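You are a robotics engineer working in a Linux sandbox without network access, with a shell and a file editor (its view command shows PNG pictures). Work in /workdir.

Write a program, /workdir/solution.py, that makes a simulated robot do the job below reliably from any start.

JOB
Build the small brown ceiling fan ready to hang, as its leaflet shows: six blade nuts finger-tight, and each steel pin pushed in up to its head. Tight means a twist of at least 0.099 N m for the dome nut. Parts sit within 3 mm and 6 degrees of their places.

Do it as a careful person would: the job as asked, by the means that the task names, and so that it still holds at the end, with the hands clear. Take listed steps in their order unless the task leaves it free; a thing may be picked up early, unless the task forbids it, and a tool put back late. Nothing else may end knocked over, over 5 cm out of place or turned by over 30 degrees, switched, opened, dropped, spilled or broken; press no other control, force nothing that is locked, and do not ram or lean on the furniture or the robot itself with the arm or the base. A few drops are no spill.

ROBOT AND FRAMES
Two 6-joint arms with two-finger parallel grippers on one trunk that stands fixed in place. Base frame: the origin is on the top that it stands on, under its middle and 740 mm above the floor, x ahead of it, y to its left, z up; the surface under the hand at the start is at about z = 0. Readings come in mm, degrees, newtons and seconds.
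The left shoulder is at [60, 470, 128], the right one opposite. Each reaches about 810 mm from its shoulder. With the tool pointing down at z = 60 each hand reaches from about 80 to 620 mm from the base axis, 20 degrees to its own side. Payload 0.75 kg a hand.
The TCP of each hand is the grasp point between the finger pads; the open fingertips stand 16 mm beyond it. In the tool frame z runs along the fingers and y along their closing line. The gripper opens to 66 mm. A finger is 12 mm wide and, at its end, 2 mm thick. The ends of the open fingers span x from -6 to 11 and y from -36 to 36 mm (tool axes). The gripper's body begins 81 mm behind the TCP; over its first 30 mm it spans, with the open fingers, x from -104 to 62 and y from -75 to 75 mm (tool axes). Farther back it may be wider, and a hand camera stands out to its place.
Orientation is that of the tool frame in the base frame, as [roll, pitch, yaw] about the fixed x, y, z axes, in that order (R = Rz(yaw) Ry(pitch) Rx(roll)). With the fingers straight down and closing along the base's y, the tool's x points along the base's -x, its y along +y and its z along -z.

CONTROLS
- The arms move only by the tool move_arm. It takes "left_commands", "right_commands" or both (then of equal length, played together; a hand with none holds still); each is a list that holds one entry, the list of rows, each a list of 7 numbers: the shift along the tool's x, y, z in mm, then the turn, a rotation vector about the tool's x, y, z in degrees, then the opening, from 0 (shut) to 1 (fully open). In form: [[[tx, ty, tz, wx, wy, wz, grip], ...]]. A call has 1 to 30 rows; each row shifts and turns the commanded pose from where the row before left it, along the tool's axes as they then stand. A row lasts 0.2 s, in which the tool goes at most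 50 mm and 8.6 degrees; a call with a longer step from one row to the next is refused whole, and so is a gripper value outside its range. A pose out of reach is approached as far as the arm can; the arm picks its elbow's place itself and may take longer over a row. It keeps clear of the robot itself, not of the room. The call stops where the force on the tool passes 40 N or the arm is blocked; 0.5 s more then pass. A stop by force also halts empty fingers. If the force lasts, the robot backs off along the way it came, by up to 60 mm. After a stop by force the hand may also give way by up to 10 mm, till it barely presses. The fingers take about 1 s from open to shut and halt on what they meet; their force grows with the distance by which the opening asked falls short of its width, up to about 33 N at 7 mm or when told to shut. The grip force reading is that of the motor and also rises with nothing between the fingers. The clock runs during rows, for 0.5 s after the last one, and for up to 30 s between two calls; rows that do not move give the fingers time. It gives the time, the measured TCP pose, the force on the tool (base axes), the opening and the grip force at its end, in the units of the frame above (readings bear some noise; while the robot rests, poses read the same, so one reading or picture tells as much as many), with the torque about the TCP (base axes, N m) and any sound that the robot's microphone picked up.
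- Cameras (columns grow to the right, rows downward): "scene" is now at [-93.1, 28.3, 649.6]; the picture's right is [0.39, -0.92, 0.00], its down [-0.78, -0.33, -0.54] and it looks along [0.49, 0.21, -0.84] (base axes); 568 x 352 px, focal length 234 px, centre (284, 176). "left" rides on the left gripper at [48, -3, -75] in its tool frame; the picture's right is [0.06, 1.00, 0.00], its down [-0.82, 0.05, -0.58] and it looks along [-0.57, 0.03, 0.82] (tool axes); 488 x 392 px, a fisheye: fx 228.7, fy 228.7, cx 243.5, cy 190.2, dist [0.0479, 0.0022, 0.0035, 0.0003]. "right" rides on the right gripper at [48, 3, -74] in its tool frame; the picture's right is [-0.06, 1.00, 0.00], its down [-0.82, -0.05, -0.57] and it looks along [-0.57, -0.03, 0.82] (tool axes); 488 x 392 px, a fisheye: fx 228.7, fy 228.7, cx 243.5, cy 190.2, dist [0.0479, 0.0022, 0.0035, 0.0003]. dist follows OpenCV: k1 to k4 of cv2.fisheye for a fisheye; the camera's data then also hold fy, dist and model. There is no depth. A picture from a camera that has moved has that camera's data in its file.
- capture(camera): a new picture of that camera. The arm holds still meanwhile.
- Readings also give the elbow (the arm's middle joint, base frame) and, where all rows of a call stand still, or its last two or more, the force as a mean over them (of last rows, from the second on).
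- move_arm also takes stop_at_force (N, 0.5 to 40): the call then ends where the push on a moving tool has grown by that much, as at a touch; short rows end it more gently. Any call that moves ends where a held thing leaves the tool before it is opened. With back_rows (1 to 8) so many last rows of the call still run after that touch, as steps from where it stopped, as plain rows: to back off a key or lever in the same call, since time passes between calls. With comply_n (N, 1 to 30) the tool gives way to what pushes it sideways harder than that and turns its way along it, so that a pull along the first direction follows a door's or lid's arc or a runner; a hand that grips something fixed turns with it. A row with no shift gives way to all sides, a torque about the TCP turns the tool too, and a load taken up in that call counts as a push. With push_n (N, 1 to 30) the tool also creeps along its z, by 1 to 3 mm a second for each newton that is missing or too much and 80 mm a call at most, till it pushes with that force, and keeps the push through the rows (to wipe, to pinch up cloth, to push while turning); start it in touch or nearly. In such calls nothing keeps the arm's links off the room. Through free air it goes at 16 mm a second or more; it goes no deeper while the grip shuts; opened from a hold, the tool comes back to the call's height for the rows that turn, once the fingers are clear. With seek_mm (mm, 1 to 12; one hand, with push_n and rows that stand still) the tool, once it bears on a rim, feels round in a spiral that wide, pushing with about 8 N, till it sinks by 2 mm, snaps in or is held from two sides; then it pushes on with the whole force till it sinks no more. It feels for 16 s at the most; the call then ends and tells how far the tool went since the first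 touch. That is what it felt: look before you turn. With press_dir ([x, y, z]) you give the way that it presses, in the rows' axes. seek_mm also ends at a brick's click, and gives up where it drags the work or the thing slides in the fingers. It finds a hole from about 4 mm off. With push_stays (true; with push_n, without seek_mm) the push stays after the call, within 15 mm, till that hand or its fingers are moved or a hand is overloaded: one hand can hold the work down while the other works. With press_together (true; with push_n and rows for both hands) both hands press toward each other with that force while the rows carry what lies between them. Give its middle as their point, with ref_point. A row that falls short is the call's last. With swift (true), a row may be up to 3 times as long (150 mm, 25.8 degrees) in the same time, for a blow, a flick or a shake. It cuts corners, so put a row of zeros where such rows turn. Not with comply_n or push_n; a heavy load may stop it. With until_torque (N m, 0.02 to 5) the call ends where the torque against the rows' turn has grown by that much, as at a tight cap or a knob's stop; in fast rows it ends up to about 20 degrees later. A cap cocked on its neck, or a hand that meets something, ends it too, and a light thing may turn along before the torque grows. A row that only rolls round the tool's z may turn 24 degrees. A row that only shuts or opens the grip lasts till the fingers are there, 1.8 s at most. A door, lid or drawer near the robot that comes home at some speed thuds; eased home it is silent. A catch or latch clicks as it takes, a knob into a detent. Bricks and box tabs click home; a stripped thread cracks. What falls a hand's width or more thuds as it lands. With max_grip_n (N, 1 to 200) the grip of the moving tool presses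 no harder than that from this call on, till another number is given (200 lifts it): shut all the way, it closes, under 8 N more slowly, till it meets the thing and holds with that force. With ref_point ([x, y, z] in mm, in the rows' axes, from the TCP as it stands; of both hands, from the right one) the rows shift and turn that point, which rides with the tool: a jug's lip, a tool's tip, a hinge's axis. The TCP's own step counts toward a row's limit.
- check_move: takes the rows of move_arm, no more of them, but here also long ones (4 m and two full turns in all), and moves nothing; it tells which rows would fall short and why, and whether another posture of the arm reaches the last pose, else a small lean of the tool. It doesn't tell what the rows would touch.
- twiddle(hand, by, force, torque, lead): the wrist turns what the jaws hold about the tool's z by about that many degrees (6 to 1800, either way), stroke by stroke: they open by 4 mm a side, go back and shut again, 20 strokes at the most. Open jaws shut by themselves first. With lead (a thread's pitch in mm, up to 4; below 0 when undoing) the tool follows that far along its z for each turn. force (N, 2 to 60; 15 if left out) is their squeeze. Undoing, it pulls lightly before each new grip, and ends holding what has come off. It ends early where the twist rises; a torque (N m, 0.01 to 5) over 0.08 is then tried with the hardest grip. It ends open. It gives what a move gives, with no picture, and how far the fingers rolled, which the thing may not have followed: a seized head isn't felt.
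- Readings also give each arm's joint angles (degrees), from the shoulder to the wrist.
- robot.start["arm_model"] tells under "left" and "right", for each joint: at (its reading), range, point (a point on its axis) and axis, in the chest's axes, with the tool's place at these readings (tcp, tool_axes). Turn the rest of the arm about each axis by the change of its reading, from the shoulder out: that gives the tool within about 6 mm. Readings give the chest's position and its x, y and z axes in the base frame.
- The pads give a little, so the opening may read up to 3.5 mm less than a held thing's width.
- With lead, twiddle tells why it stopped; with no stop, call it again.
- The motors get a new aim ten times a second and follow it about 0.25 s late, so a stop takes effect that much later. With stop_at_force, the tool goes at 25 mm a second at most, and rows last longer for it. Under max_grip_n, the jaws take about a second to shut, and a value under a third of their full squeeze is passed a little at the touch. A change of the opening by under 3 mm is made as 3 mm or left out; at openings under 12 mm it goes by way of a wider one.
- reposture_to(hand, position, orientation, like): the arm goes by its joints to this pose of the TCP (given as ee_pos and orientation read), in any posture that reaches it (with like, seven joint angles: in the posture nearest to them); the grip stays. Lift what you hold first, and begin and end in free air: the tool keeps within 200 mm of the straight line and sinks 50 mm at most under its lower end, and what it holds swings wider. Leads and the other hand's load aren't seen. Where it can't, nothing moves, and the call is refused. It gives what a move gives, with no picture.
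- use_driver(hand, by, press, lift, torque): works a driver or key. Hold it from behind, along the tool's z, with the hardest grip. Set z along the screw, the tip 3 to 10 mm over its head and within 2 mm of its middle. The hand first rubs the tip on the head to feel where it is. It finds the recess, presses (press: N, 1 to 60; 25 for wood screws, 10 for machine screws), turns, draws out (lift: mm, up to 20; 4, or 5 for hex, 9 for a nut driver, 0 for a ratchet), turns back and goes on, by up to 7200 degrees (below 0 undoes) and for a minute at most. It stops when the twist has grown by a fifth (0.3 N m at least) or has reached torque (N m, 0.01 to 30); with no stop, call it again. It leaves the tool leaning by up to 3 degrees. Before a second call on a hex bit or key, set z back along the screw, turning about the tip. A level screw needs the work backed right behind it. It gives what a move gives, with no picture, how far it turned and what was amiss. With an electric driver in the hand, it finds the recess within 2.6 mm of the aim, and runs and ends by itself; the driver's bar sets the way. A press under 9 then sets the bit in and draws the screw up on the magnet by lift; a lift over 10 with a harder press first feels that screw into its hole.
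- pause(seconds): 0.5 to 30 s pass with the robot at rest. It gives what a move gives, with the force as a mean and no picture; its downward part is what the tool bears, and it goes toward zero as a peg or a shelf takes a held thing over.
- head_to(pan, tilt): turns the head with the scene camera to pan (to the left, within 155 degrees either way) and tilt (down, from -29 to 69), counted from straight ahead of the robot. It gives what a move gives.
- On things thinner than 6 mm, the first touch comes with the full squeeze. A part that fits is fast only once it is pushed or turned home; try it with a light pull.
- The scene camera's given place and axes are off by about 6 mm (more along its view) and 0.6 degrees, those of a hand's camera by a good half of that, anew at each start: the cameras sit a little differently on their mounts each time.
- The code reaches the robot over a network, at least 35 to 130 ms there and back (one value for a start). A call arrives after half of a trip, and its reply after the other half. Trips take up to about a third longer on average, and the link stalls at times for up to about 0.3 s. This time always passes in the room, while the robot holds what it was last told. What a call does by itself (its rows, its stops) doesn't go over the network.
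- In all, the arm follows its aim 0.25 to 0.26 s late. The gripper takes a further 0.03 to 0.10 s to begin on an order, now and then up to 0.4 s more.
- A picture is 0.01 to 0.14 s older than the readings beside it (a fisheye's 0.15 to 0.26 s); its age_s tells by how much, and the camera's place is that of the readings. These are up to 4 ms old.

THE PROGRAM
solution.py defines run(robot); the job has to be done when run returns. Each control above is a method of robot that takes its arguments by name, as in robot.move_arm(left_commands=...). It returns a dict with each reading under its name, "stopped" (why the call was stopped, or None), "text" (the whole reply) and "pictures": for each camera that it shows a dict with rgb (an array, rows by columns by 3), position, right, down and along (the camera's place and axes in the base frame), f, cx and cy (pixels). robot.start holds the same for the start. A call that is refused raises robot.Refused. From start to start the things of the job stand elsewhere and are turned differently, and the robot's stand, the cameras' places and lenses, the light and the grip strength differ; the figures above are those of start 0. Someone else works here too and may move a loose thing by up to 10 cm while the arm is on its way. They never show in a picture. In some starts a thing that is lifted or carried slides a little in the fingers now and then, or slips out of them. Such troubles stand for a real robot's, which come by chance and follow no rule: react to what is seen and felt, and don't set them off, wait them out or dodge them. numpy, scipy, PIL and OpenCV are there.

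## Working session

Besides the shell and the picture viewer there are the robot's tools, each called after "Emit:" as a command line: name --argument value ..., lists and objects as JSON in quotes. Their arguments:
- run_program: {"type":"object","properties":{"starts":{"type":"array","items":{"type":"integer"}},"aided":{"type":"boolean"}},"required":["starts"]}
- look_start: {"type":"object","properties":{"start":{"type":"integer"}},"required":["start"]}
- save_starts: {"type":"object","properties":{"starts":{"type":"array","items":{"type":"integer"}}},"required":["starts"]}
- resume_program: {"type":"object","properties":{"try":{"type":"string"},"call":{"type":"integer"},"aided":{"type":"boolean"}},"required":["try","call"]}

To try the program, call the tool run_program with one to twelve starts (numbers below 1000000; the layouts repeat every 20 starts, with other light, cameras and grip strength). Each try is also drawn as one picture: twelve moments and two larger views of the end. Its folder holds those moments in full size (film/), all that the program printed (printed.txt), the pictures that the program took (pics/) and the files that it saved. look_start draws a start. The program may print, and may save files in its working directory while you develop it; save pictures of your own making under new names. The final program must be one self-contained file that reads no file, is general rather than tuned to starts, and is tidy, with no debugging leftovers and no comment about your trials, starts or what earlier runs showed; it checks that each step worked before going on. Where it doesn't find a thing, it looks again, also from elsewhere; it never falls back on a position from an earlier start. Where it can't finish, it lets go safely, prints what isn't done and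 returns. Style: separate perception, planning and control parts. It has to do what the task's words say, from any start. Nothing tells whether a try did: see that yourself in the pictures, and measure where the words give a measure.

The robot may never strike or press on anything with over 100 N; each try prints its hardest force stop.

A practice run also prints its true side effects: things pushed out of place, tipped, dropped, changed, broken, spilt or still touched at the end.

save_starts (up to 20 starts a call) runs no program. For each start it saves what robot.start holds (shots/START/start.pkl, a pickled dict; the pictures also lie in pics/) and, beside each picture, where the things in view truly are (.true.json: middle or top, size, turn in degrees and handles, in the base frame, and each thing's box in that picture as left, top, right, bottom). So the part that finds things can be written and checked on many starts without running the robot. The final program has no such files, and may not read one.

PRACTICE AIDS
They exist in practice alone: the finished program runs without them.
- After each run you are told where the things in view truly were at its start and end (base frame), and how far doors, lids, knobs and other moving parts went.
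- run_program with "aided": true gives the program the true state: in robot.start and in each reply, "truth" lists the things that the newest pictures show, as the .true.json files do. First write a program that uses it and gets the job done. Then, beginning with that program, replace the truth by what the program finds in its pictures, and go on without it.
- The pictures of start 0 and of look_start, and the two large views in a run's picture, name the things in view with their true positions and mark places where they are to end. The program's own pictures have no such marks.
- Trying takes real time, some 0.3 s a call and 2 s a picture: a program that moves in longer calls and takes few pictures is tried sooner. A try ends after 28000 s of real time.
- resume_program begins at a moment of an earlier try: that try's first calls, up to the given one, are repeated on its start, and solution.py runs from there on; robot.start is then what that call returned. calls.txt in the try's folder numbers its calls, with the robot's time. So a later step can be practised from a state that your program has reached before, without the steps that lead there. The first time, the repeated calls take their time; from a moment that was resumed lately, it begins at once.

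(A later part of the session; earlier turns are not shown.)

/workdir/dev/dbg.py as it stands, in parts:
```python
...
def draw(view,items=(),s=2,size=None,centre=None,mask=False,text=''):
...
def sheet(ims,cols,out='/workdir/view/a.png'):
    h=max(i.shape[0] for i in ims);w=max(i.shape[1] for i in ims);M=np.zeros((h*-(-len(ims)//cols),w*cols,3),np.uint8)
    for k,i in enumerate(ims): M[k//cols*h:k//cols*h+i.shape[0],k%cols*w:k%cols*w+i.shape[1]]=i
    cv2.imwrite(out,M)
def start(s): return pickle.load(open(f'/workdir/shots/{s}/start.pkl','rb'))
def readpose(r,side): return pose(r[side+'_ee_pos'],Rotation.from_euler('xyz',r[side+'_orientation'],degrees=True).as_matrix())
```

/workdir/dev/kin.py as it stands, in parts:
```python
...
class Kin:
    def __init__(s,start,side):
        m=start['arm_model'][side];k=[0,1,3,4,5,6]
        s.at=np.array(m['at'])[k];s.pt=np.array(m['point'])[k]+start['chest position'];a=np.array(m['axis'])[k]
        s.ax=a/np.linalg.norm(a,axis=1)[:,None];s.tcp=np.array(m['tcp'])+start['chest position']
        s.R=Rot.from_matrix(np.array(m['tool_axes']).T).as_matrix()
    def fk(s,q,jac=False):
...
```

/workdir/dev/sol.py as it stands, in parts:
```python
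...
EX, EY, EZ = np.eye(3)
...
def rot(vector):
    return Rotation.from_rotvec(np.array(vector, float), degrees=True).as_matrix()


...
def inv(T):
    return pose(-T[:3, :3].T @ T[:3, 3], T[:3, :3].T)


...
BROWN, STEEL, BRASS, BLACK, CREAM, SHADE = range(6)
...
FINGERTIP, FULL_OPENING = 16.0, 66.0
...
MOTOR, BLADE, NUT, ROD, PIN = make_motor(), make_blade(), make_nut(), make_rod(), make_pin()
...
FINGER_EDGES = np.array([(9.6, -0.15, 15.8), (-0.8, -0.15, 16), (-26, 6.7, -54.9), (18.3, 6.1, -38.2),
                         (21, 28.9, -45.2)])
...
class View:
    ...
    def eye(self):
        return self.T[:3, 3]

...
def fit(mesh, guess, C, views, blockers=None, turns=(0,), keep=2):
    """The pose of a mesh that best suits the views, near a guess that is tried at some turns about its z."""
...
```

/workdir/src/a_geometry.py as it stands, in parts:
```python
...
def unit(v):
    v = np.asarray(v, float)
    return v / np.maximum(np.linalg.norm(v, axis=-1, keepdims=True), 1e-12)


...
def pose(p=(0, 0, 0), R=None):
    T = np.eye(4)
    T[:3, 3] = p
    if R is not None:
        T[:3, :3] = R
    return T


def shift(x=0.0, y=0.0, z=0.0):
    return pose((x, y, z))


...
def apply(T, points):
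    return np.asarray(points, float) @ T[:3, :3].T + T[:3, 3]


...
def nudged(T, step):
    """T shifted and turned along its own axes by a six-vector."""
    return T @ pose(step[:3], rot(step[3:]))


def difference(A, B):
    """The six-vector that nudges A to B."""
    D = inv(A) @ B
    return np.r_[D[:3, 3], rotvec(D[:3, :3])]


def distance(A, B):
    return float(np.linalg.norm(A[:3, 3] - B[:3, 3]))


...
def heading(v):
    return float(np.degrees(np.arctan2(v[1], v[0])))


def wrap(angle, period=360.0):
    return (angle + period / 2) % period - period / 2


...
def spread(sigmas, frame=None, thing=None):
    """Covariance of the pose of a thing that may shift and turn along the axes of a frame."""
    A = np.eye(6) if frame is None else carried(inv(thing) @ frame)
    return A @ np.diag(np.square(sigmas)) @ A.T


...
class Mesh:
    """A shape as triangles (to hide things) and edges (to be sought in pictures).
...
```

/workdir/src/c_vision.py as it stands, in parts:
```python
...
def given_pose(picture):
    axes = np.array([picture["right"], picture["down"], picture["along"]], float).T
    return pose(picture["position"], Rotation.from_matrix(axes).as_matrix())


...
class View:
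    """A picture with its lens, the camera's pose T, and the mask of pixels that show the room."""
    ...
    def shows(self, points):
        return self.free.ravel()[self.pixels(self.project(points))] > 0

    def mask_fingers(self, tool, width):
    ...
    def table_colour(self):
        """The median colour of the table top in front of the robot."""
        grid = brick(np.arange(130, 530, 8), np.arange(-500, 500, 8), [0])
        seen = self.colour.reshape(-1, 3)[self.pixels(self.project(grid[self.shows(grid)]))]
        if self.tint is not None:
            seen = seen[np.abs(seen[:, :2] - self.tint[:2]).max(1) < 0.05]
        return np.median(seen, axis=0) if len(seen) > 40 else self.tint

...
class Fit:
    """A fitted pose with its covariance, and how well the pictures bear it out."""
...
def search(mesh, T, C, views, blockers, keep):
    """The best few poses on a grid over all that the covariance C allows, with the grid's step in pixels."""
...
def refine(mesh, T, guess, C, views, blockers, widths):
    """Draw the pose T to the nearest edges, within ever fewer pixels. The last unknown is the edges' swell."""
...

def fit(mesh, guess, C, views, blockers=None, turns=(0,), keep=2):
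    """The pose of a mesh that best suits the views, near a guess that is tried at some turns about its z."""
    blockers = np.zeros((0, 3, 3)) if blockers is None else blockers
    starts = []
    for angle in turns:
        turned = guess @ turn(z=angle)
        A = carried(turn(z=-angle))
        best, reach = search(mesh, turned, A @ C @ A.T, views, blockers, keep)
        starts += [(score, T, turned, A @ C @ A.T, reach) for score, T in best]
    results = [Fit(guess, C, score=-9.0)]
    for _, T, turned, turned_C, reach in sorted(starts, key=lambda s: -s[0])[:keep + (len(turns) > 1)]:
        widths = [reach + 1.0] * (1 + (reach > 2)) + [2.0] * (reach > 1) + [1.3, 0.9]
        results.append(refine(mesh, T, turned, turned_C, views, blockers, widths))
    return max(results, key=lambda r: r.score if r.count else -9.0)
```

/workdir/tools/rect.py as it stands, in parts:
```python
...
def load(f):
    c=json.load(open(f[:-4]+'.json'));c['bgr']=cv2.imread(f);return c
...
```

View /workdir/view/a.png

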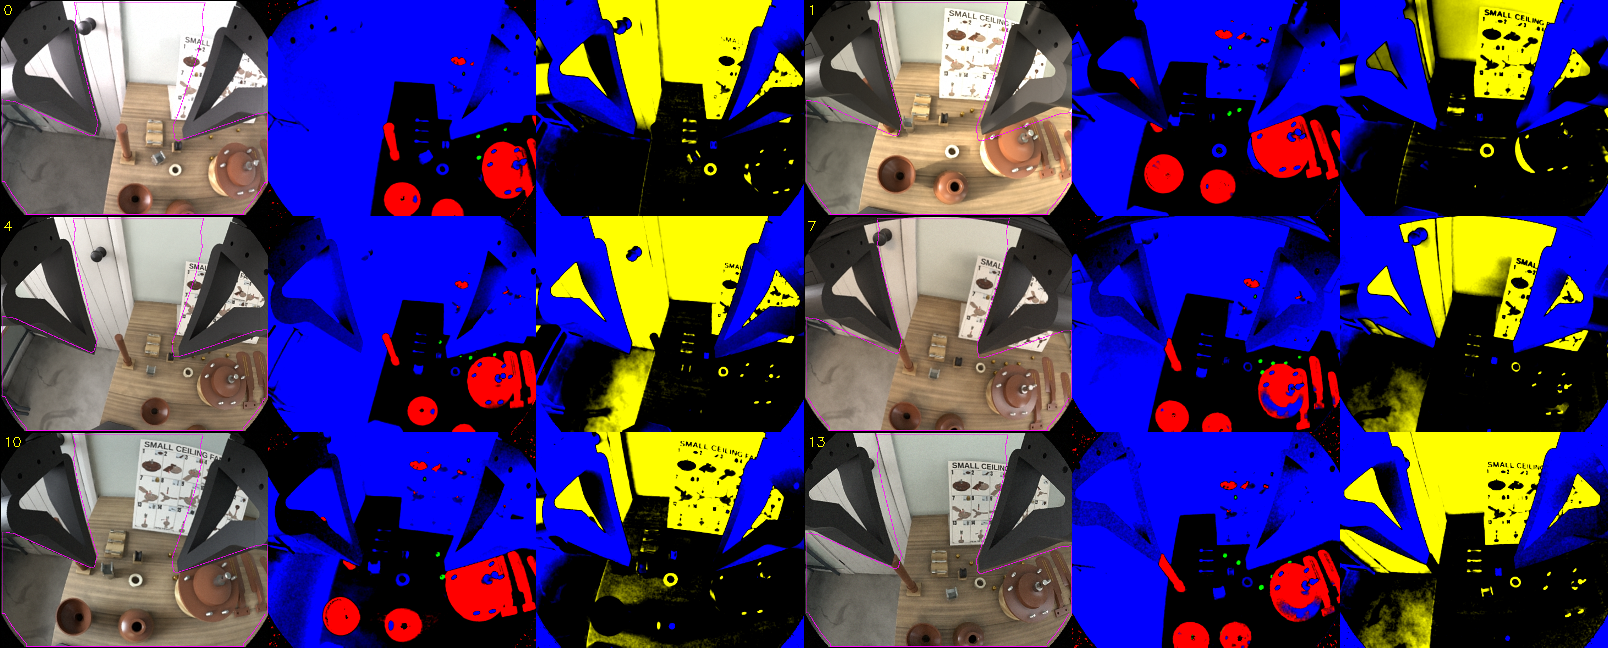

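```bash
cd /workdir/dev; time python3 kfit.py; cd ..; ls runs/006_start0; head -c 1500 runs/006_start0/printed.txt
```

```text
0 mount [ 48.66  -2.91 -73.79] [ 0.49  0.42  0.33]
      res [ 1.46  1.40  2.20] [ 0.10  0.10  0.08] dq [ 0.48 -0.52  1.02 -0.93 -1.87 -0.15] cam [-1.00  3.62  1.06 -0.26  1.67 -1.74] sim [ 1.93  3.04  3.29 -4.15]
g     res [ 0.63  0.60  0.89] [ 0.11  0.10  0.06] dq [ 0.50  0.69  1.57 -0.92 -1.76  0.57] cam [-3.51  4.33  0.48 -0.23  1.28 -1.16] sim [  1.91   3.89   9.06 -10.87]
gh    res [ 0.45  0.47  0.78] [ 0.10  0.09  0.07] dq [ 0.46  0.49  1.29 -0.92 -1.77  4.86] cam [-2.97  7.57  0.75 -0.22 -1.19  2.35] sim [ 1.94  3.66  8.22 -9.81]
gb    res [ 2.09  2.08  1.54] [ 0.22  0.16  0.08] dq [ 0.39 -0.68  0.46 -0.92 -1.93  0.18] cam [-0.39  2.68  1.13 -0.38  1.54 -1.52] sim [ 2.10  2.93  1.98 -2.67]
ghb   res [ 2.36  2.50  1.68] [ 0.30  0.19  0.13] dq [ 0.32 -0.85  0.33 -0.91 -1.93  0.47] cam [-0.17  1.98  1.11 -0.46  1.49 -1.35] sim [ 2.29  2.81  1.01 -1.60]
   g [ 0.00  0.12  0.17  0.34 -0.07 -0.02] h [ 0.10 -0.06 -0.05  0.01 -0.01  0.07] b [-0.00 -0.85  0.33  0.06  0.05 -0.44]
ghbe  res [ 3.23  3.52  1.66] [ 0.21  0.19  0.26] dq [ 0.13 -0.28  0.09 -0.48 -1.39  0.63] cam [-0.02  0.83  0.58 -0.36  0.86 -0.97] sim [ 1.98  1.44  0.05 -0.45]
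2 mount [ 48.10  -2.61 -73.99] [ 0.35  0.27  0.21]
      res [ 0.46  0.37  0.75] [ 0.14  0.13  0.08] dq [-0.17 -0.29  0.13  1.09 -0.91  3.82] cam [-4.02  4.02  4.83  0.16 -0.60  1.61] sim [-0.18 -0.09  1.29 -1.72]
g     res [ 0.42  0.42  0.71] [ 0.10  0.10  0.10] dq [-0.18 -0.60 -0.59  1.09 -0.86  3.71] cam [-4.05  4.00  5.10  0.09 -0.56  1.52] sim [-0.18 -0.17  0.95 -1.12]
gh    res [ 0.42  0.44  0.69] [ 0.10  0.10  0.09] dq [-0.17 -0.62 -0.43  1.09 -0.86  2.08] cam [-3.86  2.81  4.08  0.09  0.38  0.19] sim [-0.19  0.18  0.87 -1.02]
gb    res [ 0.44  0.44  0.69] [ 0.11  0.10  0.10] dq [-0.17 -0.31 -0.25  1.09 -0.84  2.07] cam [-3.85  2.83  4.12  0.10  0.39  0.18] sim [-0.19  0.19  0.93 -1.08]
ghb   res [ 0.95  1.17  1.07] [ 0.13  0.11  0.12] dq [-0.23 -0.40  0.00  1.13 -0.74  0.90] cam [-1.39  0.78  0.54  0.19  1.21 -0.85] sim [ 0.06  1.50 -0.01 -0.04]
   g [-0.00  0.05  0.02 -0.04 -0.07  0.00] h [-0.00 -0.03 -0.04 -0.06 -0.03 -0.04] b [-0.00 -0.40  0.00  0.02 -0.00  0.09]
ghbe  res [ 0.40  0.33  0.69] [ 0.09  0.09  0.08] dq [-0.02 -0.16 -0.18  1.03 -0.49  2.84] cam [-4.05  3.30  4.66  0.04 -0.05  0.81] sim [-0.17 -0.25  0.60 -0.65]
3 mount [ 48.68  -2.76 -73.76] [ 0.46  0.45  0.33]
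      res [ 0.93  0.80  1.97] [ 0.24  0.17  0.13] dq [-0.75  0.17  0.11  1.40 -0.68 -1.25] cam [ 0.01  0.25 -3.43  0.45 -0.09 -0.03] sim [ 0.39  0.64 -0.20  0.14]
g     res [ 0.93  0.82  1.91] [ 0.18  0.15  0.14] dq [-0.75 -0.17 -2.04  1.41 -0.61 -1.26] cam [-0.16  0.29 -3.14  0.37 -0.09 -0.03] sim [ 0.39  0.55 -0.52  0.49]
gh    res [ 0.94  0.76  1.91] [ 0.18  0.15  0.13] dq [-0.75 -0.19 -2.05  1.41 -0.62 -1.26] cam [-0.12  0.28 -3.18  0.37 -0.09 -0.03] sim [ 0.39  0.53 -0.55  0.51]
gb    res [ 0.92  0.79  1.90] [ 0.19  0.15  0.14] dq [-0.75 -0.08 -1.06  1.41 -0.60 -1.27] cam [-0.12  0.31 -3.24  0.37 -0.09 -0.03] sim [ 0.38  0.60 -0.49  0.46]
ghb   res [ 0.92  0.74  1.90] [ 0.19  0.15  0.13] dq [-0.75 -0.09 -1.08  1.41 -0.60 -1.27] cam [-0.08  0.30 -3.27  0.37 -0.09 -0.03] sim [ 0.38  0.58 -0.51  0.48]
   g [-0.00  0.04  0.47  0.49 -0.30  0.02] h [-0.01 -0.02 -0.07 -0.07 -0.03 -0.06] b [ 0.00 -0.09 -1.08 -0.04  0.01  0.42]
ghbe  res [ 0.83  0.59  1.84] [ 0.17  0.12  0.13] dq [-0.33  0.29 -1.12  1.38  0.36 -1.25] cam [ 0.02  0.28 -4.47  0.28 -0.08 -0.03] sim [ 0.38  0.42 -0.83  0.85]
calls.txt
film
film.png
log.pkl
pics
printed.txt
solution.py
real	0m47.099s
user	0m58.938s
sys	0m0.156s
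```

```bash
cd /workdir; cat > src/d_chain.py <<'E'


# ======================================================================================
# Kinematics of an arm, and its calibration against things that its camera sees
# ======================================================================================

def hinge(axis, angle):
    c, s = np.cos(np.radians(angle)), np.sin(np.radians(angle))
    i, j = (axis + 1) % 3, (axis + 2) % 3
    T = np.eye(4)
    T[i, i], T[i, j], T[j, i], T[j, j] = c, -s, s, c
    return T


def read_pose(reply, side):
    return pose(reply[side + "_ee_pos"],
                Rotation.from_euler("xyz", reply[side + "_orientation"], degrees=True).as_matrix())


class Chain:
    """Six joints with a spherical wrist. At zero angles the arm stands upright."""

    AXES = (2, 1, 1, 2, 1, 2)

    def __init__(self, start, side):
        model = start["arm_model"][side]
        self.used = [i for i, (low, high) in enumerate(model["range"]) if high > low]
        at, points, axes, ranges = (np.array(model[key], float)[self.used] for key in ("at", "point", "axis", "range"))
        self.shoulder = points[1] + np.array([0, 0, start["chest position"][2]])
        self.signs, self.links = np.ones(6), []
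        joints = [points[1], points[1], points[2], points[2], points[4], points[4]]
        T = np.eye(4)
        for i, axis in enumerate(self.AXES):
            self.links.append(pose(apply(inv(T), joints[i])))
            self.signs[i] = np.sign(T[:3, axis] @ axes[i])
            T = T @ self.links[i] @ hinge(axis, self.signs[i] * at[i])
        self.hand = inv(T) @ pose(model["tcp"], np.array(model["tool_axes"], float).T)
        self.hand = pose(self.hand[2, 3] * EZ, rot(heading(self.hand[:3, 0]) * EZ))
        self.upper, self.fore = self.links[2][[0, 2], 3], self.links[4][2, 3]
        self.links[0], self.links[4] = pose(self.shoulder), shift(z=self.fore)
        self.links[2] = shift(self.upper[0], 0, self.upper[1])
        self.limits = np.sort(ranges * self.signs[:, None], axis=1)

    def angles(self, readings):
        return np.array(readings, float)[self.used] * self.signs

    def readings(self, q):
        result = np.zeros(7)
        result[self.used] = q * self.signs
        return result.tolist()

    def frames(self, q):
        result, T = [], np.eye(4)
        for link, axis, angle in zip(self.links, self.AXES, q):
            T = T @ link @ hinge(axis, angle)
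            result.append(T)
        return result + [T @ self.hand]

    def tool(self, q):
        return self.frames(q)[-1]

    def solve(self, T, near=None):
        """Joint angles for a tool pose, elbow up; with the wrist bent forward, or else nearest to near."""
        flange = T @ inv(self.hand)
        d = flange[:3, 3] - self.shoulder
        out, length, upper = np.hypot(d[0], d[1]), np.linalg.norm(d), np.linalg.norm(self.upper)
        cosine = (upper ** 2 + length ** 2 - self.fore ** 2) / (2 * upper * length)
        if abs(cosine) > 1:
            return None
        slope = np.arctan2(out, d[2]) - np.arccos(cosine)
        fore = np.degrees(np.arctan2(out - upper * np.sin(slope), d[2] - upper * np.cos(slope))) % 360
        lift = np.degrees(slope - np.arctan2(*self.upper))
        M = (hinge(2, heading(d)) @ hinge(1, fore))[:3, :3].T @ flange[:3, :3]
        roll, bend = heading(M[:, 2]), np.degrees(np.arccos(np.clip(M[2, 2], -1, 1)))
        twist = heading((hinge(2, roll) @ hinge(1, bend))[:3, :3].T @ M[:, 0])
        q = np.array([heading(d), lift, fore - lift, roll, bend, twist])
        if near is None:
            return q
        options = [near + wrap(o - near) for o in (q, q + (0, 0, 0, 180, -2 * bend, 180))]
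        return min(options, key=lambda o: np.abs(o - near).sum())

    def loads(self, q):
        """Rough torques of the arm's own weight on its joints, in N m."""
        F = self.frames(q)
        masses = [((F[1][:3, 3] + F[2][:3, 3]) / 2, 1.2, 2), ((F[2][:3, 3] + F[4][:3, 3]) / 2, 1.4, 3),
                  (apply(F[6], (-5, 0, -120)), 0.9, 6)]
        torques = np.zeros(6)
        for point, mass, joints in masses:
            for j in range(1, joints):
                lever, axis = point - F[j][:3, 3], F[j][:3, self.AXES[j]]
                torques[j] += 0.00981 * mass * (lever[0] * axis[1] - lever[1] * axis[0])
        return torques


def fit_fingers(pictures, mount, tint):
    """The tool's pose in the axes of its camera, from the fingers' edges in pictures at full opening."""
    rows = []
    for side in (-1, 1):
        p = (FINGER_EDGES + (0, FULL_OPENING / 2, 0)) * (1, side, 1)
        for a, b, s, t, out in ((0, 1, 0.1, 0.9, (0, -side, 1)), (1, 2, 0.02, 0.85, (0, -side, 0)),
                                (0, 4, 0.03, 0.6, (1, side, 1))):
            rows.append([*(p[a] + s * (p[b] - p[a])), *(p[a] + t * (p[b] - p[a])), *unit((1, 0, -1)), *unit(out),
                         Mesh.MARK, BLACK])
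    views = [View(picture, np.eye(4), tint) for picture in pictures]
    for view in views:
        view.maps["table"] = tint
    guess = inv(mount)
    return fit(Mesh(edges=np.array(rows)), guess, spread([4.5] * 3 + [0.35] * 3, np.eye(4), guess), views, keep=4)


class Calibration:
    """Where a hand truly is for given joint readings.

    The unknowns are an offset and a give under load for each joint, the error of the camera's mount, and the
    place and heading of a landmark on the table that the camera has seen from several sides.
    """

    SIGMAS = np.r_[[1.5] * 6, 0.001, 0.3, 0.5, 0.5, 0.5, 0.001, [4.0] * 3, [0.4] * 3, 15, 15, 10]

    def __init__(self, chain, mount):
        self.chain, self.given_mount = chain, mount
        self.x, self.C = np.zeros(len(self.SIGMAS)), np.diag(self.SIGMAS ** 2)
        self.anchor, self.fingers, self.sightings = np.eye(4), None, []

    def offsets(self, q, x=None, loads=None):
        x = self.x if x is None else x
        return x[:6] + x[6:12] * (self.chain.loads(q) if loads is None else loads)

    def tool(self, q):
        return self.chain.tool(q + self.offsets(q))

    def solve(self, T, near=None):
        true = self.chain.solve(T, near)
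        return None if true is None else true - self.offsets(true - self.offsets(true))

    def mount(self, x=None):
        return nudged(self.given_mount, (self.x if x is None else x)[12:18])

    def landmark(self, x=None):
        x = self.x if x is None else x
        return self.anchor @ shift(x[18], x[19]) @ hinge(2, x[20])

    def predicted(self, q, x, loads):
        """The landmark's pose in the camera's axes."""
        return inv(self.chain.tool(q + self.offsets(q, x, loads)) @ self.mount(x)) @ self.landmark(x)

    def doubt(self, q):
        """Covariance of the landmark's pose as the camera should see it."""
        loads = self.chain.loads(q)
        seen = self.predicted(q, self.x, loads)
        J = np.array([difference(seen, self.predicted(q, self.x + step, loads)) / 0.01
                      for step in 0.01 * np.eye(len(self.x))]).T
        return J @ self.C @ J.T + self.noise(seen)

    @staticmethod
    def noise(seen):
        return spread([0.3] * 3 + [0.1] * 3, np.eye(4), seen)

    @staticmethod
    def whitener(found, extra):
        return np.linalg.cholesky(np.linalg.inv(np.linalg.inv(found.information + 1e-4 * np.eye(6)) + extra)).T

    def see_fingers(self, found):
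        self.fingers = found.T, self.whitener(found, spread([0.4] * 3 + [0.3] * 3))

    def sighting(self, q, camera, found):
        seen = inv(camera) @ found.T
        return q, self.chain.loads(q), seen, self.whitener(found, self.noise(seen))

    def misfits(self, x):
        return [W @ difference(seen, self.predicted(q, x, loads)) for q, loads, seen, W in self.sightings]

    def update(self):
        def residuals(x):
            blocks = self.misfits(x)
            if self.fingers:
                blocks.append(self.fingers[1] @ difference(self.fingers[0], inv(self.mount(x))))
            return np.reshape(blocks, (-1, 6))

        for k in range(4):
            r = residuals(self.x)
            w = np.repeat(1 / (1 + (r ** 2).sum(1) / 15), 6) ** (k / 3)
            J = np.array([(residuals(self.x + step) - r).ravel() / 0.01 for step in 0.01 * np.eye(len(self.x))]).T
            self.C = np.linalg.inv(J.T @ (w[:, None] * J) + np.diag(self.SIGMAS ** -2))
            self.x = self.x - self.C @ (J.T @ (w * r.ravel()) + self.x / self.SIGMAS ** 2)
E
cat > dev/t_fing.py <<'E'
exec(open('/workdir/dev/dbg.py').read())
ims=[]
for s in range(20):
    st=start(s)
    for side in('left','right'):
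        p=st['pictures'][side];T=read_pose(st,side);M=inv(T)@given_pose(p);tint=View(p,given_pose(p)).table_colour()
        ch=Chain(st,side);q=ch.angles(st[side+'_joint angles']);e=difference(ch.tool(q),T);q2=ch.solve(T,q)
        t=time.time();f=fit_fingers([p],M,tint)
        print(s,side,difference(M,inv(f.T)),round(f.support,2),round(f.score,2),f.count,round(time.time()-t,2),'|',abs(e).max().round(2),abs(q2-q).max().round(2))
        v=View(p,T@inv(f.T));v.mask_fingers(T,66);ims.append(draw(v,s=.4,mask=True,text=s))
sheet(ims,8);print(ch.hand,ch.upper,ch.fore,ch.limits,ch.signs)
E
python3 dev/t_fing.py
```

```text
0 left [ 3.92  1.4   2.38 -0.03  0.52 -0.09] 0.99 0.81 262 0.12 | 0.28 0.06
0 right [-0.27  0.78 -8.91 -0.   -0.43  0.18] 0.96 0.85 228 0.09 | 0.24 0.08
1 left [ 1.51 -2.74 -0.69 -0.2   0.13  0.17] 0.99 0.95 253 0.09 | 0.32 0.07
1 right [ 3.04 -0.4  -2.84 -0.02 -0.39  0.35] 0.94 0.87 242 0.08 | 0.29 0.09
2 left [ 2.27 -0.89  6.31 -0.    0.64  0.22] 0.97 0.88 276 0.1 | 0.2 0.06
2 right [ 1.02 -3.05 -1.24 -0.37 -0.18  0.05] 0.96 0.92 251 0.1 | 0.29 0.07
3 left [-0.53  0.31 -3.32  0.18  0.38  0.03] 0.99 0.99 245 0.09 | 0.31 0.15
3 right [ 1.2   0.85  1.26 -0.4  -0.26 -0.41] 0.99 1.01 255 0.08 | 0.21 0.05
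4 left [ 1.78  3.01  3.58 -0.1   0.28  0.24] 0.98 0.88 264 0.1 | 0.37 0.06
4 right [ 1.81 -2.   -3.58 -0.18 -0.37  0.08] 0.98 1.0 240 0.09 | 0.2 0.07
5 left [ 1.19 -2.94  0.04 -0.18  0.13 -0.18] 0.98 0.86 255 0.09 | 0.2 0.05
5 right [ 2.44  0.69  2.49 -0.06  0.21  0.35] 0.99 1.0 259 0.08 | 0.18 0.04
6 left [-2.15  0.81  5.19  0.08  0.36 -0.25] 1.0 1.01 271 0.09 | 0.26 0.1
6 right [ 0.31 -3.68  3.07  0.22 -0.44 -0.24] 0.96 0.96 264 0.08 | 0.29 0.06
7 left [-0.9   0.01 -4.52  0.03  0.31 -0.29] 0.99 1.0 243 0.1 | 0.1 0.04
7 right [-0.31 -0.29  5.22  0.   -0.11  0.11] 1.0 1.01 270 0.09 | 0.26 0.08
8 left [ 1.04  0.11 -9.12 -0.03  0.53 -0.19] 0.98 0.9 229 0.09 | 0.19 0.11
8 right [ 0.25 -0.53 -1.18 -0.14 -0.08  0.33] 0.98 0.99 250 0.09 | 0.19 0.08
9 left [ 3.89 -0.92 11.21 -0.01  0.32  0.09] 0.97 0.83 295 0.11 | 0.22 0.1
9 right [ 1.97 -2.    1.1   0.08 -0.03 -0.23] 0.98 0.94 257 0.09 | 0.21 0.05
10 left [ 2.02  1.78  2.26  0.   -0.17 -0.23] 0.99 0.88 260 0.09 | 0.11 0.08
10 right [-1.61  2.86  1.48  0.09 -0.29 -0.07] 0.96 0.93 254 0.09 | 0.31 0.06
11 left [ 0.29  1.21 -1.32 -0.01  0.65  0.1 ] 1.0 0.87 249 0.09 | 0.31 0.1
11 right [-2.16 -0.78  3.97  0.09 -0.24 -0.08] 0.99 1.01 265 0.09 | 0.17 0.08
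12 left [ 0.48  1.05 -4.8  -0.15  0.39  0.16] 0.99 0.87 239 0.1 | 0.36 0.17
12 right [ 3.83  0.38  6.34 -0.02 -0.58 -0.05] 0.98 0.93 272 0.08 | 0.4 0.17
13 left [-2.01 -2.08  5.73 -0.36 -0.16  0.04] 1.0 0.9 275 0.09 | 0.24 0.04
13 right [ 0.91 -2.82  4.11 -0.02 -0.15 -0.05] 1.0 1.0 267 0.09 | 0.18 0.08
14 left [ 2.31  1.36  3.67 -0.28  0.47  0.1 ] 0.95 0.77 265 0.11 | 0.54 0.07
14 right [ 4.39  3.79 -2.34 -0.31 -0.3   0.3 ] 0.99 0.94 241 0.09 | 0.19 0.04
15 left [ 3.88 -3.93 -0.18  0.03  0.59 -0.04] 0.99 0.94 256 0.09 | 0.42 0.07
15 right [-4.21  0.62  2.51  0.29  0.2   0.04] 1.0 0.98 261 0.09 | 0.13 0.05
16 left [-1.6  -1.73 -2.17 -0.29  0.33 -0.09] 0.98 0.84 248 0.1 | 0.53 0.09
16 right [-1.5   1.52 -2.61  0.18 -0.17  0.04] 0.99 0.99 245 0.1 | 0.37 0.08
17 left [-1.71 -2.42 -2.16 -0.13  0.12 -0.14] 1.0 0.95 250 0.1 | 0.39 0.14
17 right [-0.33  1.15 -2.95  0.2  -0.3  -0.28] 0.99 0.99 244 0.09 | 0.27 0.06
18 left [ 0.56  4.19 -2.79 -0.12  0.45 -0.17] 1.0 0.95 244 0.09 | 0.43 0.09
18 right [-2.13  0.76  4.85  0.38 -0.29 -0.17] 1.0 0.92 269 0.09 | 0.26 0.07
19 left [-0.25 -2.04  3.17 -0.12  0.5   0.29] 0.98 0.95 267 0.1 | 0.09 0.05
19 right [-2.13 -1.49 -5.11 -0.1   0.12  0.35] 0.95 0.87 240 0.09 | 0.2 0.05
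[[  1.    -0.     0.     0.  ]
 [  0.     1.     0.     0.  ]
 [  0.     0.     1.   199.71]
 [  0.     0.     0.     1.  ]] [ 59.55 300.03] 300.0066958935331 [[-175.  175.]
 [-104.   70.]
 [   2.  178.]
 [-175.  175.]
 [-105.  126.]
 [-175.  175.]] [1. 1. 1. 1. 1. 1.]
```

View /workdir/view/a.png

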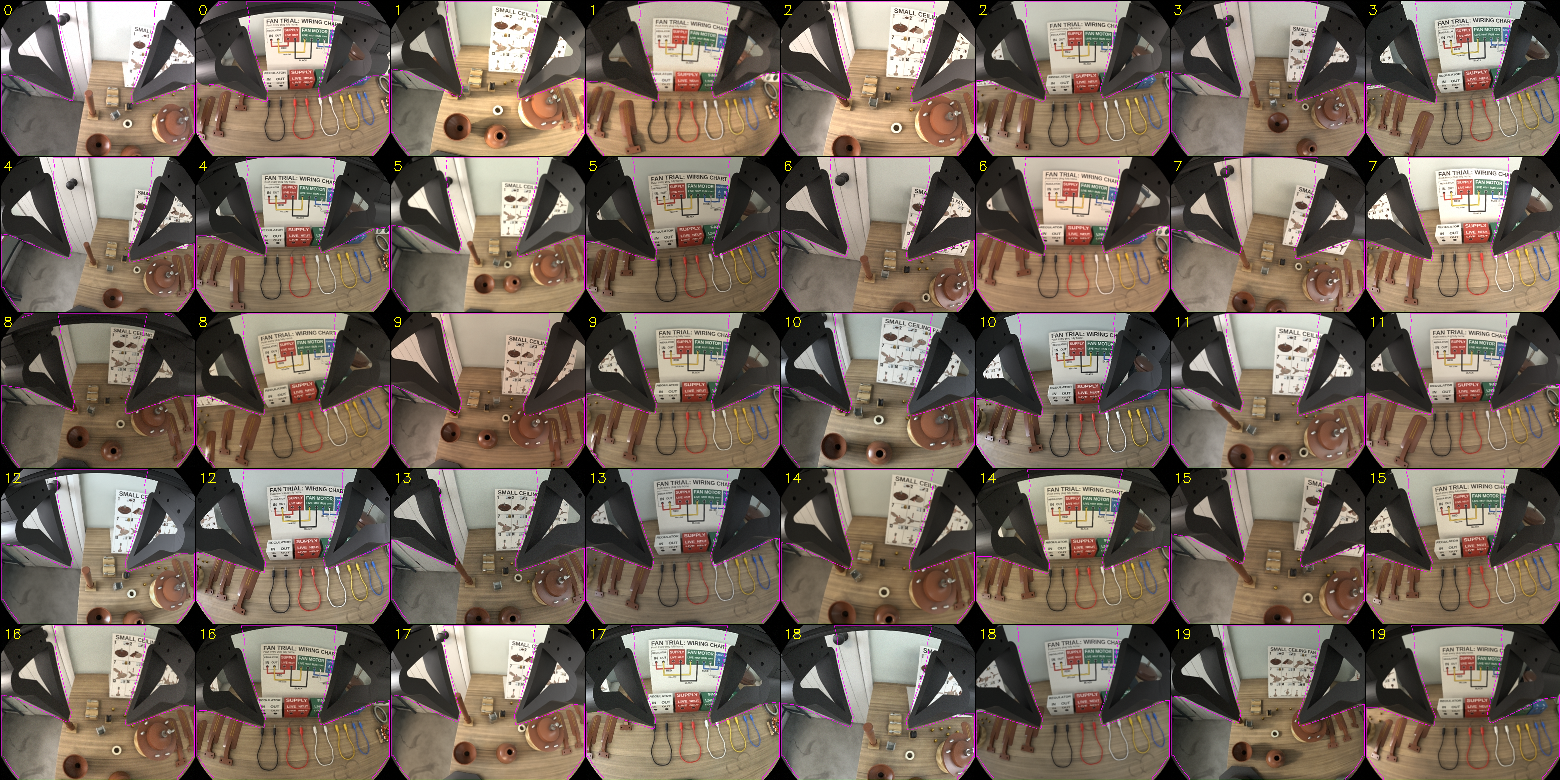

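```bash
cd /workdir; python3 - <<'E'
s=open('src/c_vision.py').read()
a=s.index('def fit(mesh, guess')
s=s[:a]+'''def fit(mesh, guesses, views, blockers=None, keep=2):
    """The pose of a mesh that best suits the views, near one of the guesses: pairs of pose and covariance."""
    blockers = np.zeros((0, 3, 3)) if blockers is None else blockers
    starts = []
    for guess, C in guesses:
        best, reach = search(mesh, guess, C, views, blockers, keep)
        starts += [(score, T, guess, C, reach) for score, T in best]
    results = [Fit(*guesses[0])]
    for _, T, guess, C, reach in sorted(starts, key=lambda s: -s[0])[:keep + (len(guesses) > 1)]:
        widths = [reach + 1.0] * (1 + (reach > 2)) + [2.0] * (reach > 1) + [1.3, 0.9]
        results.append(refine(mesh, T, guess, C, views, blockers, widths))
    return max(results, key=lambda r: r.score if r.count else -9.0)
'''
open('src/c_vision.py','w').write(s)
s=open('src/d_chain.py').read()
s=s.replace('''    return fit(Mesh(edges=np.array(rows)), guess, spread([4.5] * 3 + [0.35] * 3, np.eye(4), guess), views, keep=4)''','''    return fit(Mesh(edges=np.array(rows)), [(guess, spread(MOUNT_ERROR, np.eye(4), guess))], views, keep=4)''')
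s=s.replace('''def hinge(axis''','''MOUNT_ERROR = (3.0, 3.0, 6.0, 0.4, 0.4, 0.4)


def hinge(axis''',1).replace("[4.0] * 3, [0.4] * 3, 15","MOUNT_ERROR, 15")
open('src/d_chain.py','w').write(s)
E
cat > dev/t_cal.py <<'E'
exec(open('/workdir/dev/dbg.py').read())
for run in sys.argv[1:]:
    st,L=pickle.load(open(f'/workdir/runs/{run}/log.pkl','rb'));side='left';P=[];last=None
    for r in L:
        if 't' in r: last=r
        elif side in r.get('pictures',{}): P.append((r['pictures'][side],last))
    p=st['pictures'][side];M=inv(read_pose(st,side))@given_pose(p);tint=View(p,given_pose(p)).table_colour();ch=Chain(st,side)
    cal=Calibration(ch,M);cal.anchor=shift(338,146);cal.see_fingers(fit_fingers([p],M,tint));cal.update();fing=cal.x[12:18].copy();ims=[];S=[];Q=[]
    for k,(p,r) in enumerate(P[:60]):
        q=ch.solve(given_pose(p)@inv(M),ch.angles(r[side+'_joint angles']));tool=cal.tool(q);v=View(p,tool@cal.mount(),tint);v.mask_fingers(tool,r[side+'_gripper_width']);Q.append(q)
        G=cal.landmark()
        if v.shows(apply(G,MOTOR.core)).mean()<0.6: continue
        t=time.time();f=fit(MOTOR.mesh,[(G,cal.doubt(q)*2)],[v]);t=time.time()-t
        s=cal.sighting(q,v.T,f);cal.sightings.append(s);S.append((k,s,np.sign(q-Q[-2]) if k else 0*q));cal.update()
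        print(k,q.round(0),difference(G,f.T),'sup %.2f con %.2f n %d t %.2f d %.0f'%(f.support,f.contrast,f.count,t,distance(v.T,G)),np.sqrt(np.diag(f.C)))
        if len(ims)<12: ims.append(draw(v,[(MOTOR.mesh,f.T)],s=1.3,size=300,centre=(335,150,80),text=k))
    print('x',cal.x,'\nsd',np.sqrt(np.diag(cal.C)),'\nfing',fing,'misfit',np.sqrt(np.mean(np.square(cal.misfits(cal.x)),0)))
    sheet(ims,4)
E
python3 dev/t_cal.py 007_start0
```

```text
0 [-103.  -26.  137.   56.   72.  -92.] [ 7.54 21.1  -2.91  1.89 -0.18  0.59] sup 0.71 con 0.39 n 595 t 0.10 d 341 [0.64 0.35 0.32 0.17 0.17 0.18]
1 [-74. -15. 109.  28.  73. -30.] [-3.78  1.24  0.17  0.36  0.36 -0.44] sup 0.87 con 0.61 n 706 t 0.06 d 337 [0.34 0.25 0.33 0.15 0.15 0.13]
2 [-62. -11. 107.  14.  67.   0.] [-0.71  0.49  0.48 -0.02  0.13 -0.17] sup 0.84 con 0.58 n 683 t 0.05 d 303 [0.23 0.21 0.25 0.13 0.13 0.11]
3 [-19.   4.  87. -26.  93.  54.] [-1.16  2.16 -0.69 -0.04  0.08 -0.38] sup 0.81 con 0.54 n 708 t 0.05 d 344 [0.25 0.4  0.36 0.18 0.16 0.14]
4 [-13. -12. 116. -54.  70.  92.] [ 1.53 -0.79  0.17 -0.28 -0.21  0.47] sup 0.83 con 0.43 n 419 t 0.04 d 304 [0.16 0.29 0.21 0.11 0.11 0.13]
5 [-44.  11.  73. -11. 101. -64.] [-0.48  0.58 -0.34  0.04  0.17 -0.04] sup 0.91 con 0.58 n 625 t 0.05 d 326 [0.18 0.19 0.36 0.12 0.12 0.1 ]
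6 [-38.  -0.  96. -12.  80.  -9.] [-0.45 -0.4   0.01 -0.1   0.09 -0.13] sup 0.85 con 0.57 n 688 t 0.03 d 290 [0.16 0.18 0.22 0.11 0.1  0.1 ]
7 [-68.  -7. 115.  34.  54. -85.] [-0.27  2.42 -1.2   0.51  0.13  0.12] sup 0.82 con 0.48 n 580 t 0.03 d 249 [0.19 0.14 0.15 0.09 0.09 0.08]
8 [ -89.   -7.  121.   52.   66. -115.] [ 0.04 -1.02  0.67 -0.1   0.1  -0.11] sup 0.87 con 0.54 n 643 t 0.03 d 292 [0.33 0.2  0.19 0.11 0.1  0.11]
9 [-80.  -4. 115.  47.  71. -91.] [-0.56 -0.37  0.05  0.05  0.19  0.03] sup 0.85 con 0.47 n 603 t 0.03 d 263 [0.22 0.15 0.15 0.09 0.09 0.08]
10 [-31.  14.  77. -23.  93.  60.] [-0.33 -0.08  0.25 -0.18  0.08 -0.01] sup 0.82 con 0.52 n 627 t 0.03 d 286 [0.17 0.2  0.21 0.11 0.1  0.09]
11 [ -93.   -8.  122.   48.   73. -122.] [-0.47 -0.3  -0.34 -0.02  0.24  0.05] sup 0.80 con 0.50 n 654 t 0.03 d 304 [0.35 0.19 0.2  0.1  0.1  0.1 ]
12 [-40.   7.  88. -16.  83. -46.] [-0.38 -0.14  0.18 -0.05  0.08 -0.1 ] sup 0.86 con 0.50 n 594 t 0.03 d 278 [0.13 0.14 0.24 0.09 0.09 0.09]
13 [-59.  -7. 107.  15.  62.  18.] [ 0.24 -0.44  0.39 -0.18 -0.06 -0.08] sup 0.81 con 0.53 n 599 t 0.03 d 272 [0.15 0.17 0.19 0.09 0.09 0.08]
14 [-29. -22. 117. -25.  58.  39.] [-0.23  0.14 -0.14  0.   -0.    0.03] sup 0.79 con 0.51 n 586 t 0.03 d 320 [0.18 0.24 0.24 0.09 0.1  0.1 ]
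15 [-63. -25. 118.  14.  65.  -6.] [ 0.6  -0.6   0.81 -0.11 -0.09  0.03] sup 0.85 con 0.64 n 687 t 0.03 d 339 [0.22 0.21 0.27 0.1  0.09 0.1 ]
16 [-26. -10. 121. -41.  56.  69.] [-0.5  -0.04 -0.22 -0.04  0.11  0.03] sup 0.84 con 0.59 n 603 t 0.03 d 249 [0.14 0.17 0.14 0.09 0.08 0.09]
17 [-32. -22. 115. -21.  67.  23.] [0.04 0.28 0.12 0.   0.01 0.02] sup 0.85 con 0.60 n 705 t 0.03 d 331 [0.19 0.22 0.25 0.09 0.1  0.1 ]
18 [-54.   3.  86.   7.  87.  40.] [ 0.31 -0.29  0.43 -0.11 -0.04 -0.09] sup 0.87 con 0.57 n 679 t 0.03 d 312 [0.15 0.15 0.27 0.09 0.09 0.09]
19 [-78. -19. 127.  44.  57. -92.] [-0.22 -0.52 -0.06 -0.07  0.13  0.04] sup 0.84 con 0.55 n 697 t 0.03 d 285 [0.24 0.17 0.19 0.1  0.09 0.09]
20 [-40.  -9. 113. -12.  57.  63.] [-0.72 -0.34  0.03 -0.11  0.08 -0.1 ] sup 0.79 con 0.52 n 648 t 0.03 d 258 [0.14 0.16 0.17 0.1  0.09 0.09]
21 [-78.  14.  68.  26. 106. -73.] [ 0.6   0.58  0.14  0.1  -0.   -0.01] sup 0.87 con 0.69 n 664 t 0.03 d 372 [0.24 0.2  0.3  0.11 0.09 0.1 ]
22 [-25. -26. 121. -31.  61.  74.] [-0.11  0.07 -0.49  0.02  0.06  0.04] sup 0.78 con 0.57 n 664 t 0.03 d 333 [0.18 0.24 0.25 0.09 0.1  0.1 ]
23 [ -78.    2.   93.   30.   85. -104.] [ 0.2   0.43  0.09  0.09  0.03 -0.03] sup 0.86 con 0.67 n 700 t 0.03 d 322 [0.22 0.18 0.23 0.1  0.09 0.09]
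24 [ -9.  -8. 113. -56.  78.  93.] [-0.06 -0.1  -0.3  -0.03  0.05  0.02] sup 0.82 con 0.46 n 445 t 0.03 d 310 [0.15 0.26 0.19 0.08 0.09 0.1 ]
25 [-48.  26.  43.  -2. 125.  -9.] [ 0.15  0.39 -0.33  0.03 -0.02 -0.06] sup 0.90 con 0.56 n 593 t 0.03 d 365 [0.16 0.16 0.39 0.09 0.09 0.11]
26 [-35. -25. 140. -45.  23.  73.] [-0.25  0.44 -0.31 -0.01  0.12  0.15] sup 0.84 con 0.57 n 561 t 0.03 d 249 [0.14 0.18 0.13 0.08 0.08 0.09]
27 [-66. -20. 131.  36.  38. -61.] [-0.54 -0.35  0.28 -0.04  0.07  0.07] sup 0.84 con 0.51 n 636 t 0.03 d 254 [0.18 0.15 0.14 0.08 0.08 0.08]
28 [-61.  -7. 106.  18.  65. -10.] [-0.03 -0.41  0.41 -0.06  0.02 -0.05] sup 0.86 con 0.55 n 615 t 0.03 d 279 [0.15 0.15 0.19 0.08 0.08 0.08]
29 [-70. -39. 145.  38.  39. -63.] [-0.59 -0.15 -0.12 -0.01  0.11 -0.  ] sup 0.80 con 0.51 n 659 t 0.03 d 301 [0.26 0.23 0.18 0.1  0.09 0.09]
30 [ -1.  -2. 105. -51.  90. 106.] [ 0.41  0.92 -0.9   0.11 -0.06 -0.04] sup 0.79 con 0.56 n 669 t 0.03 d 348 [0.2  0.3  0.24 0.08 0.1  0.09]
31 [-29.  -1. 108. -32.  61.  69.] [-0.25 -0.08 -0.31 -0.09  0.02 -0.02] sup 0.83 con 0.51 n 563 t 0.03 d 242 [0.12 0.17 0.13 0.08 0.07 0.07]
32 [-37. -15. 124. -30.  46.  67.] [-0.36  0.02 -0.13 -0.04  0.07  0.02] sup 0.83 con 0.55 n 563 t 0.04 d 245 [0.12 0.16 0.13 0.08 0.07 0.08]
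33 [-27. -16. 102. -21.  81.  12.] [-0.06  0.6   0.01  0.04  0.01  0.01] sup 0.84 con 0.61 n 698 t 0.04 d 369 [0.18 0.22 0.29 0.08 0.09 0.1 ]
34 [-48.  31.  52.  -7. 116. -69.] [-0.16  0.32  0.15  0.1   0.2  -0.12] sup 0.89 con 0.54 n 628 t 0.03 d 280 [0.13 0.15 0.23 0.09 0.08 0.09]
35 [-60.  -4.  98.  15.  80.  11.] [-0.03 -0.51  0.08 -0.1   0.   -0.08] sup 0.83 con 0.56 n 691 t 0.04 d 309 [0.16 0.16 0.24 0.09 0.08 0.09]
36 [-74. -16. 125.  34.  51. -44.] [ 0.09 -0.43  0.51 -0.04 -0.    0.02] sup 0.84 con 0.54 n 694 t 0.04 d 273 [0.21 0.16 0.17 0.09 0.08 0.08]
37 [-33.  -9. 114. -22.  66.  29.] [-0.58 -0.57  0.21 -0.12  0.07 -0.02] sup 0.83 con 0.54 n 646 t 0.03 d 270 [0.15 0.18 0.17 0.08 0.08 0.09]
38 [-12.   1. 103. -52.  89.  97.] [-0.04 -0.64  0.13 -0.15  0.01  0.04] sup 0.83 con 0.44 n 447 t 0.03 d 304 [0.15 0.25 0.19 0.08 0.08 0.09]
39 [-69.  35.  40.  19. 120. -76.] [-0.49  1.26  0.11  0.21  0.17 -0.01] sup 0.85 con 0.64 n 702 t 0.04 d 339 [0.19 0.22 0.27 0.1  0.09 0.1 ]
40 [-46.  14.  67.  -5. 108.  -3.] [-0.62  0.47  0.11  0.02  0.07 -0.07] sup 0.89 con 0.56 n 653 t 0.03 d 336 [0.15 0.15 0.31 0.08 0.08 0.1 ]
41 [ -78.    1.  101.   34.   75. -101.] [ 0.3   0.22  0.15  0.08  0.04 -0.09] sup 0.87 con 0.60 n 669 t 0.06 d 292 [0.21 0.16 0.2  0.09 0.08 0.09]
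42 [-100.  -10.  127.   55.   73. -106.] [-0.34 -0.64 -0.42 -0.05  0.23 -0.05] sup 0.74 con 0.38 n 576 t 0.03 d 318 [0.36 0.2  0.19 0.1  0.08 0.09]
43 [-55. -18. 118.  10.  59. -25.] [-0.14  0.19 -0.1  -0.03  0.08  0.08] sup 0.88 con 0.62 n 676 t 0.04 d 294 [0.17 0.17 0.2  0.09 0.08 0.09]
44 [-47.  27.  51.  -6. 112. -55.] [ 0.27  0.61  0.09  0.09  0.04 -0.07] sup 0.94 con 0.57 n 610 t 0.03 d 313 [0.13 0.14 0.28 0.09 0.08 0.09]
45 [-53.  25.  65.   7.  97.  -6.] [ 0.12  0.04  0.05 -0.03  0.09 -0.2 ] sup 0.91 con 0.47 n 511 t 0.03 d 249 [0.12 0.11 0.18 0.07 0.07 0.07]
46 [-53.  19.  66.   7. 102.   6.] [-0.06 -0.11  0.01 -0.07  0.03 -0.08] sup 0.93 con 0.52 n 615 t 0.03 d 298 [0.13 0.13 0.25 0.08 0.08 0.09]
47 [-60.  -5.  96.   6.  76. -88.] [ 0.15  0.6   0.02  0.08  0.04 -0.  ] sup 0.82 con 0.63 n 692 t 0.03 d 324 [0.18 0.16 0.25 0.09 0.08 0.09]
48 [-40.  -5.  93. -10.  85.   6.] [ 0.27 -0.19  0.18 -0.05 -0.05 -0.03] sup 0.83 con 0.56 n 708 t 0.04 d 335 [0.15 0.17 0.27 0.08 0.08 0.1 ]
49 [-47.  22.  65.   3. 102.  84.] [-0.59 -0.55  0.38 -0.26  0.19 -0.13] sup 0.91 con 0.51 n 609 t 0.03 d 281 [0.14 0.13 0.22 0.08 0.08 0.09]
50 [-48.  -3.  91.  -3.  85.  -1.] [ 0.61  0.09  0.15 -0.02 -0.08 -0.01] sup 0.86 con 0.57 n 698 t 0.04 d 326 [0.15 0.15 0.26 0.08 0.08 0.1 ]
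51 [-48. -14. 102.   0.  78. -28.] [ 0.15  0.18  0.02  0.01 -0.01  0.  ] sup 0.84 con 0.59 n 709 t 0.04 d 342 [0.17 0.17 0.27 0.08 0.08 0.1 ]
52 [-49.  11.  73.   5. 102.  34.] [-0.16 -0.34  0.28 -0.12  0.02 -0.09] sup 0.84 con 0.55 n 660 t 0.04 d 327 [0.15 0.15 0.29 0.08 0.08 0.09]
53 [-47.  31.  32.   1. 119. 128.] [-1.32 -0.29 -0.08 -0.1   0.21 -0.09] sup 0.91 con 0.63 n 615 t 0.03 d 378 [0.18 0.16 0.35 0.09 0.09 0.1 ]
54 [-50.  19.  76.   0.  86. 119.] [-0.73 -0.49  0.06 -0.29  0.31 -0.15] sup 0.88 con 0.52 n 609 t 0.03 d 246 [0.12 0.12 0.16 0.08 0.08 0.07]
55 [-46.  18.  70.  -2. 101.  22.] [ 0.36 -0.41  0.55 -0.17 -0.02 -0.06] sup 0.84 con 0.51 n 614 t 0.03 d 285 [0.13 0.13 0.23 0.08 0.08 0.08]
56 [-50.  14.  72.   1. 100. -32.] [-0.22  0.05  0.06 -0.    0.04  0.01] sup 0.89 con 0.59 n 641 t 0.04 d 302 [0.13 0.13 0.26 0.08 0.08 0.09]
57 [-50.  11.  73.  -1.  96. -23.] [ 0.07  0.52  0.02  0.03  0.   -0.08] sup 0.90 con 0.59 n 664 t 0.03 d 317 [0.14 0.13 0.27 0.08 0.08 0.09]
58 [-54.  13.  65.  -1. 106. -87.] [-0.36  0.54 -0.14  0.06  0.07  0.  ] sup 0.90 con 0.62 n 658 t 0.04 d 352 [0.16 0.15 0.3  0.08 0.08 0.1 ]
59 [ -52.   11.   75.    2.   96. -174.] [-1.17 -0.02  0.02 -0.05  0.31 -0.07] sup 0.91 con 0.56 n 608 t 0.03 d 308 [0.13 0.14 0.27 0.08 0.08 0.09]
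x [-0.35  0.3   0.27  0.72 -1.76 -1.8   0.   -0.   -0.1  -0.3  -0.11  0.    4.13  1.18  2.47 -0.17  0.58  0.03  2.74  4.27 -0.33] 
sd [1.2  0.07 0.29 0.02 0.03 0.25 0.   0.01 0.06 0.07 0.1  0.   0.23 0.12 0.13 0.03 0.14 0.2  6.67 5.86 1.2 ] 
fing [ 4.08  1.36  2.4  -0.04  0.37 -0.05] misfit [0.54 0.71 0.66 0.67 0.65 0.47]
```

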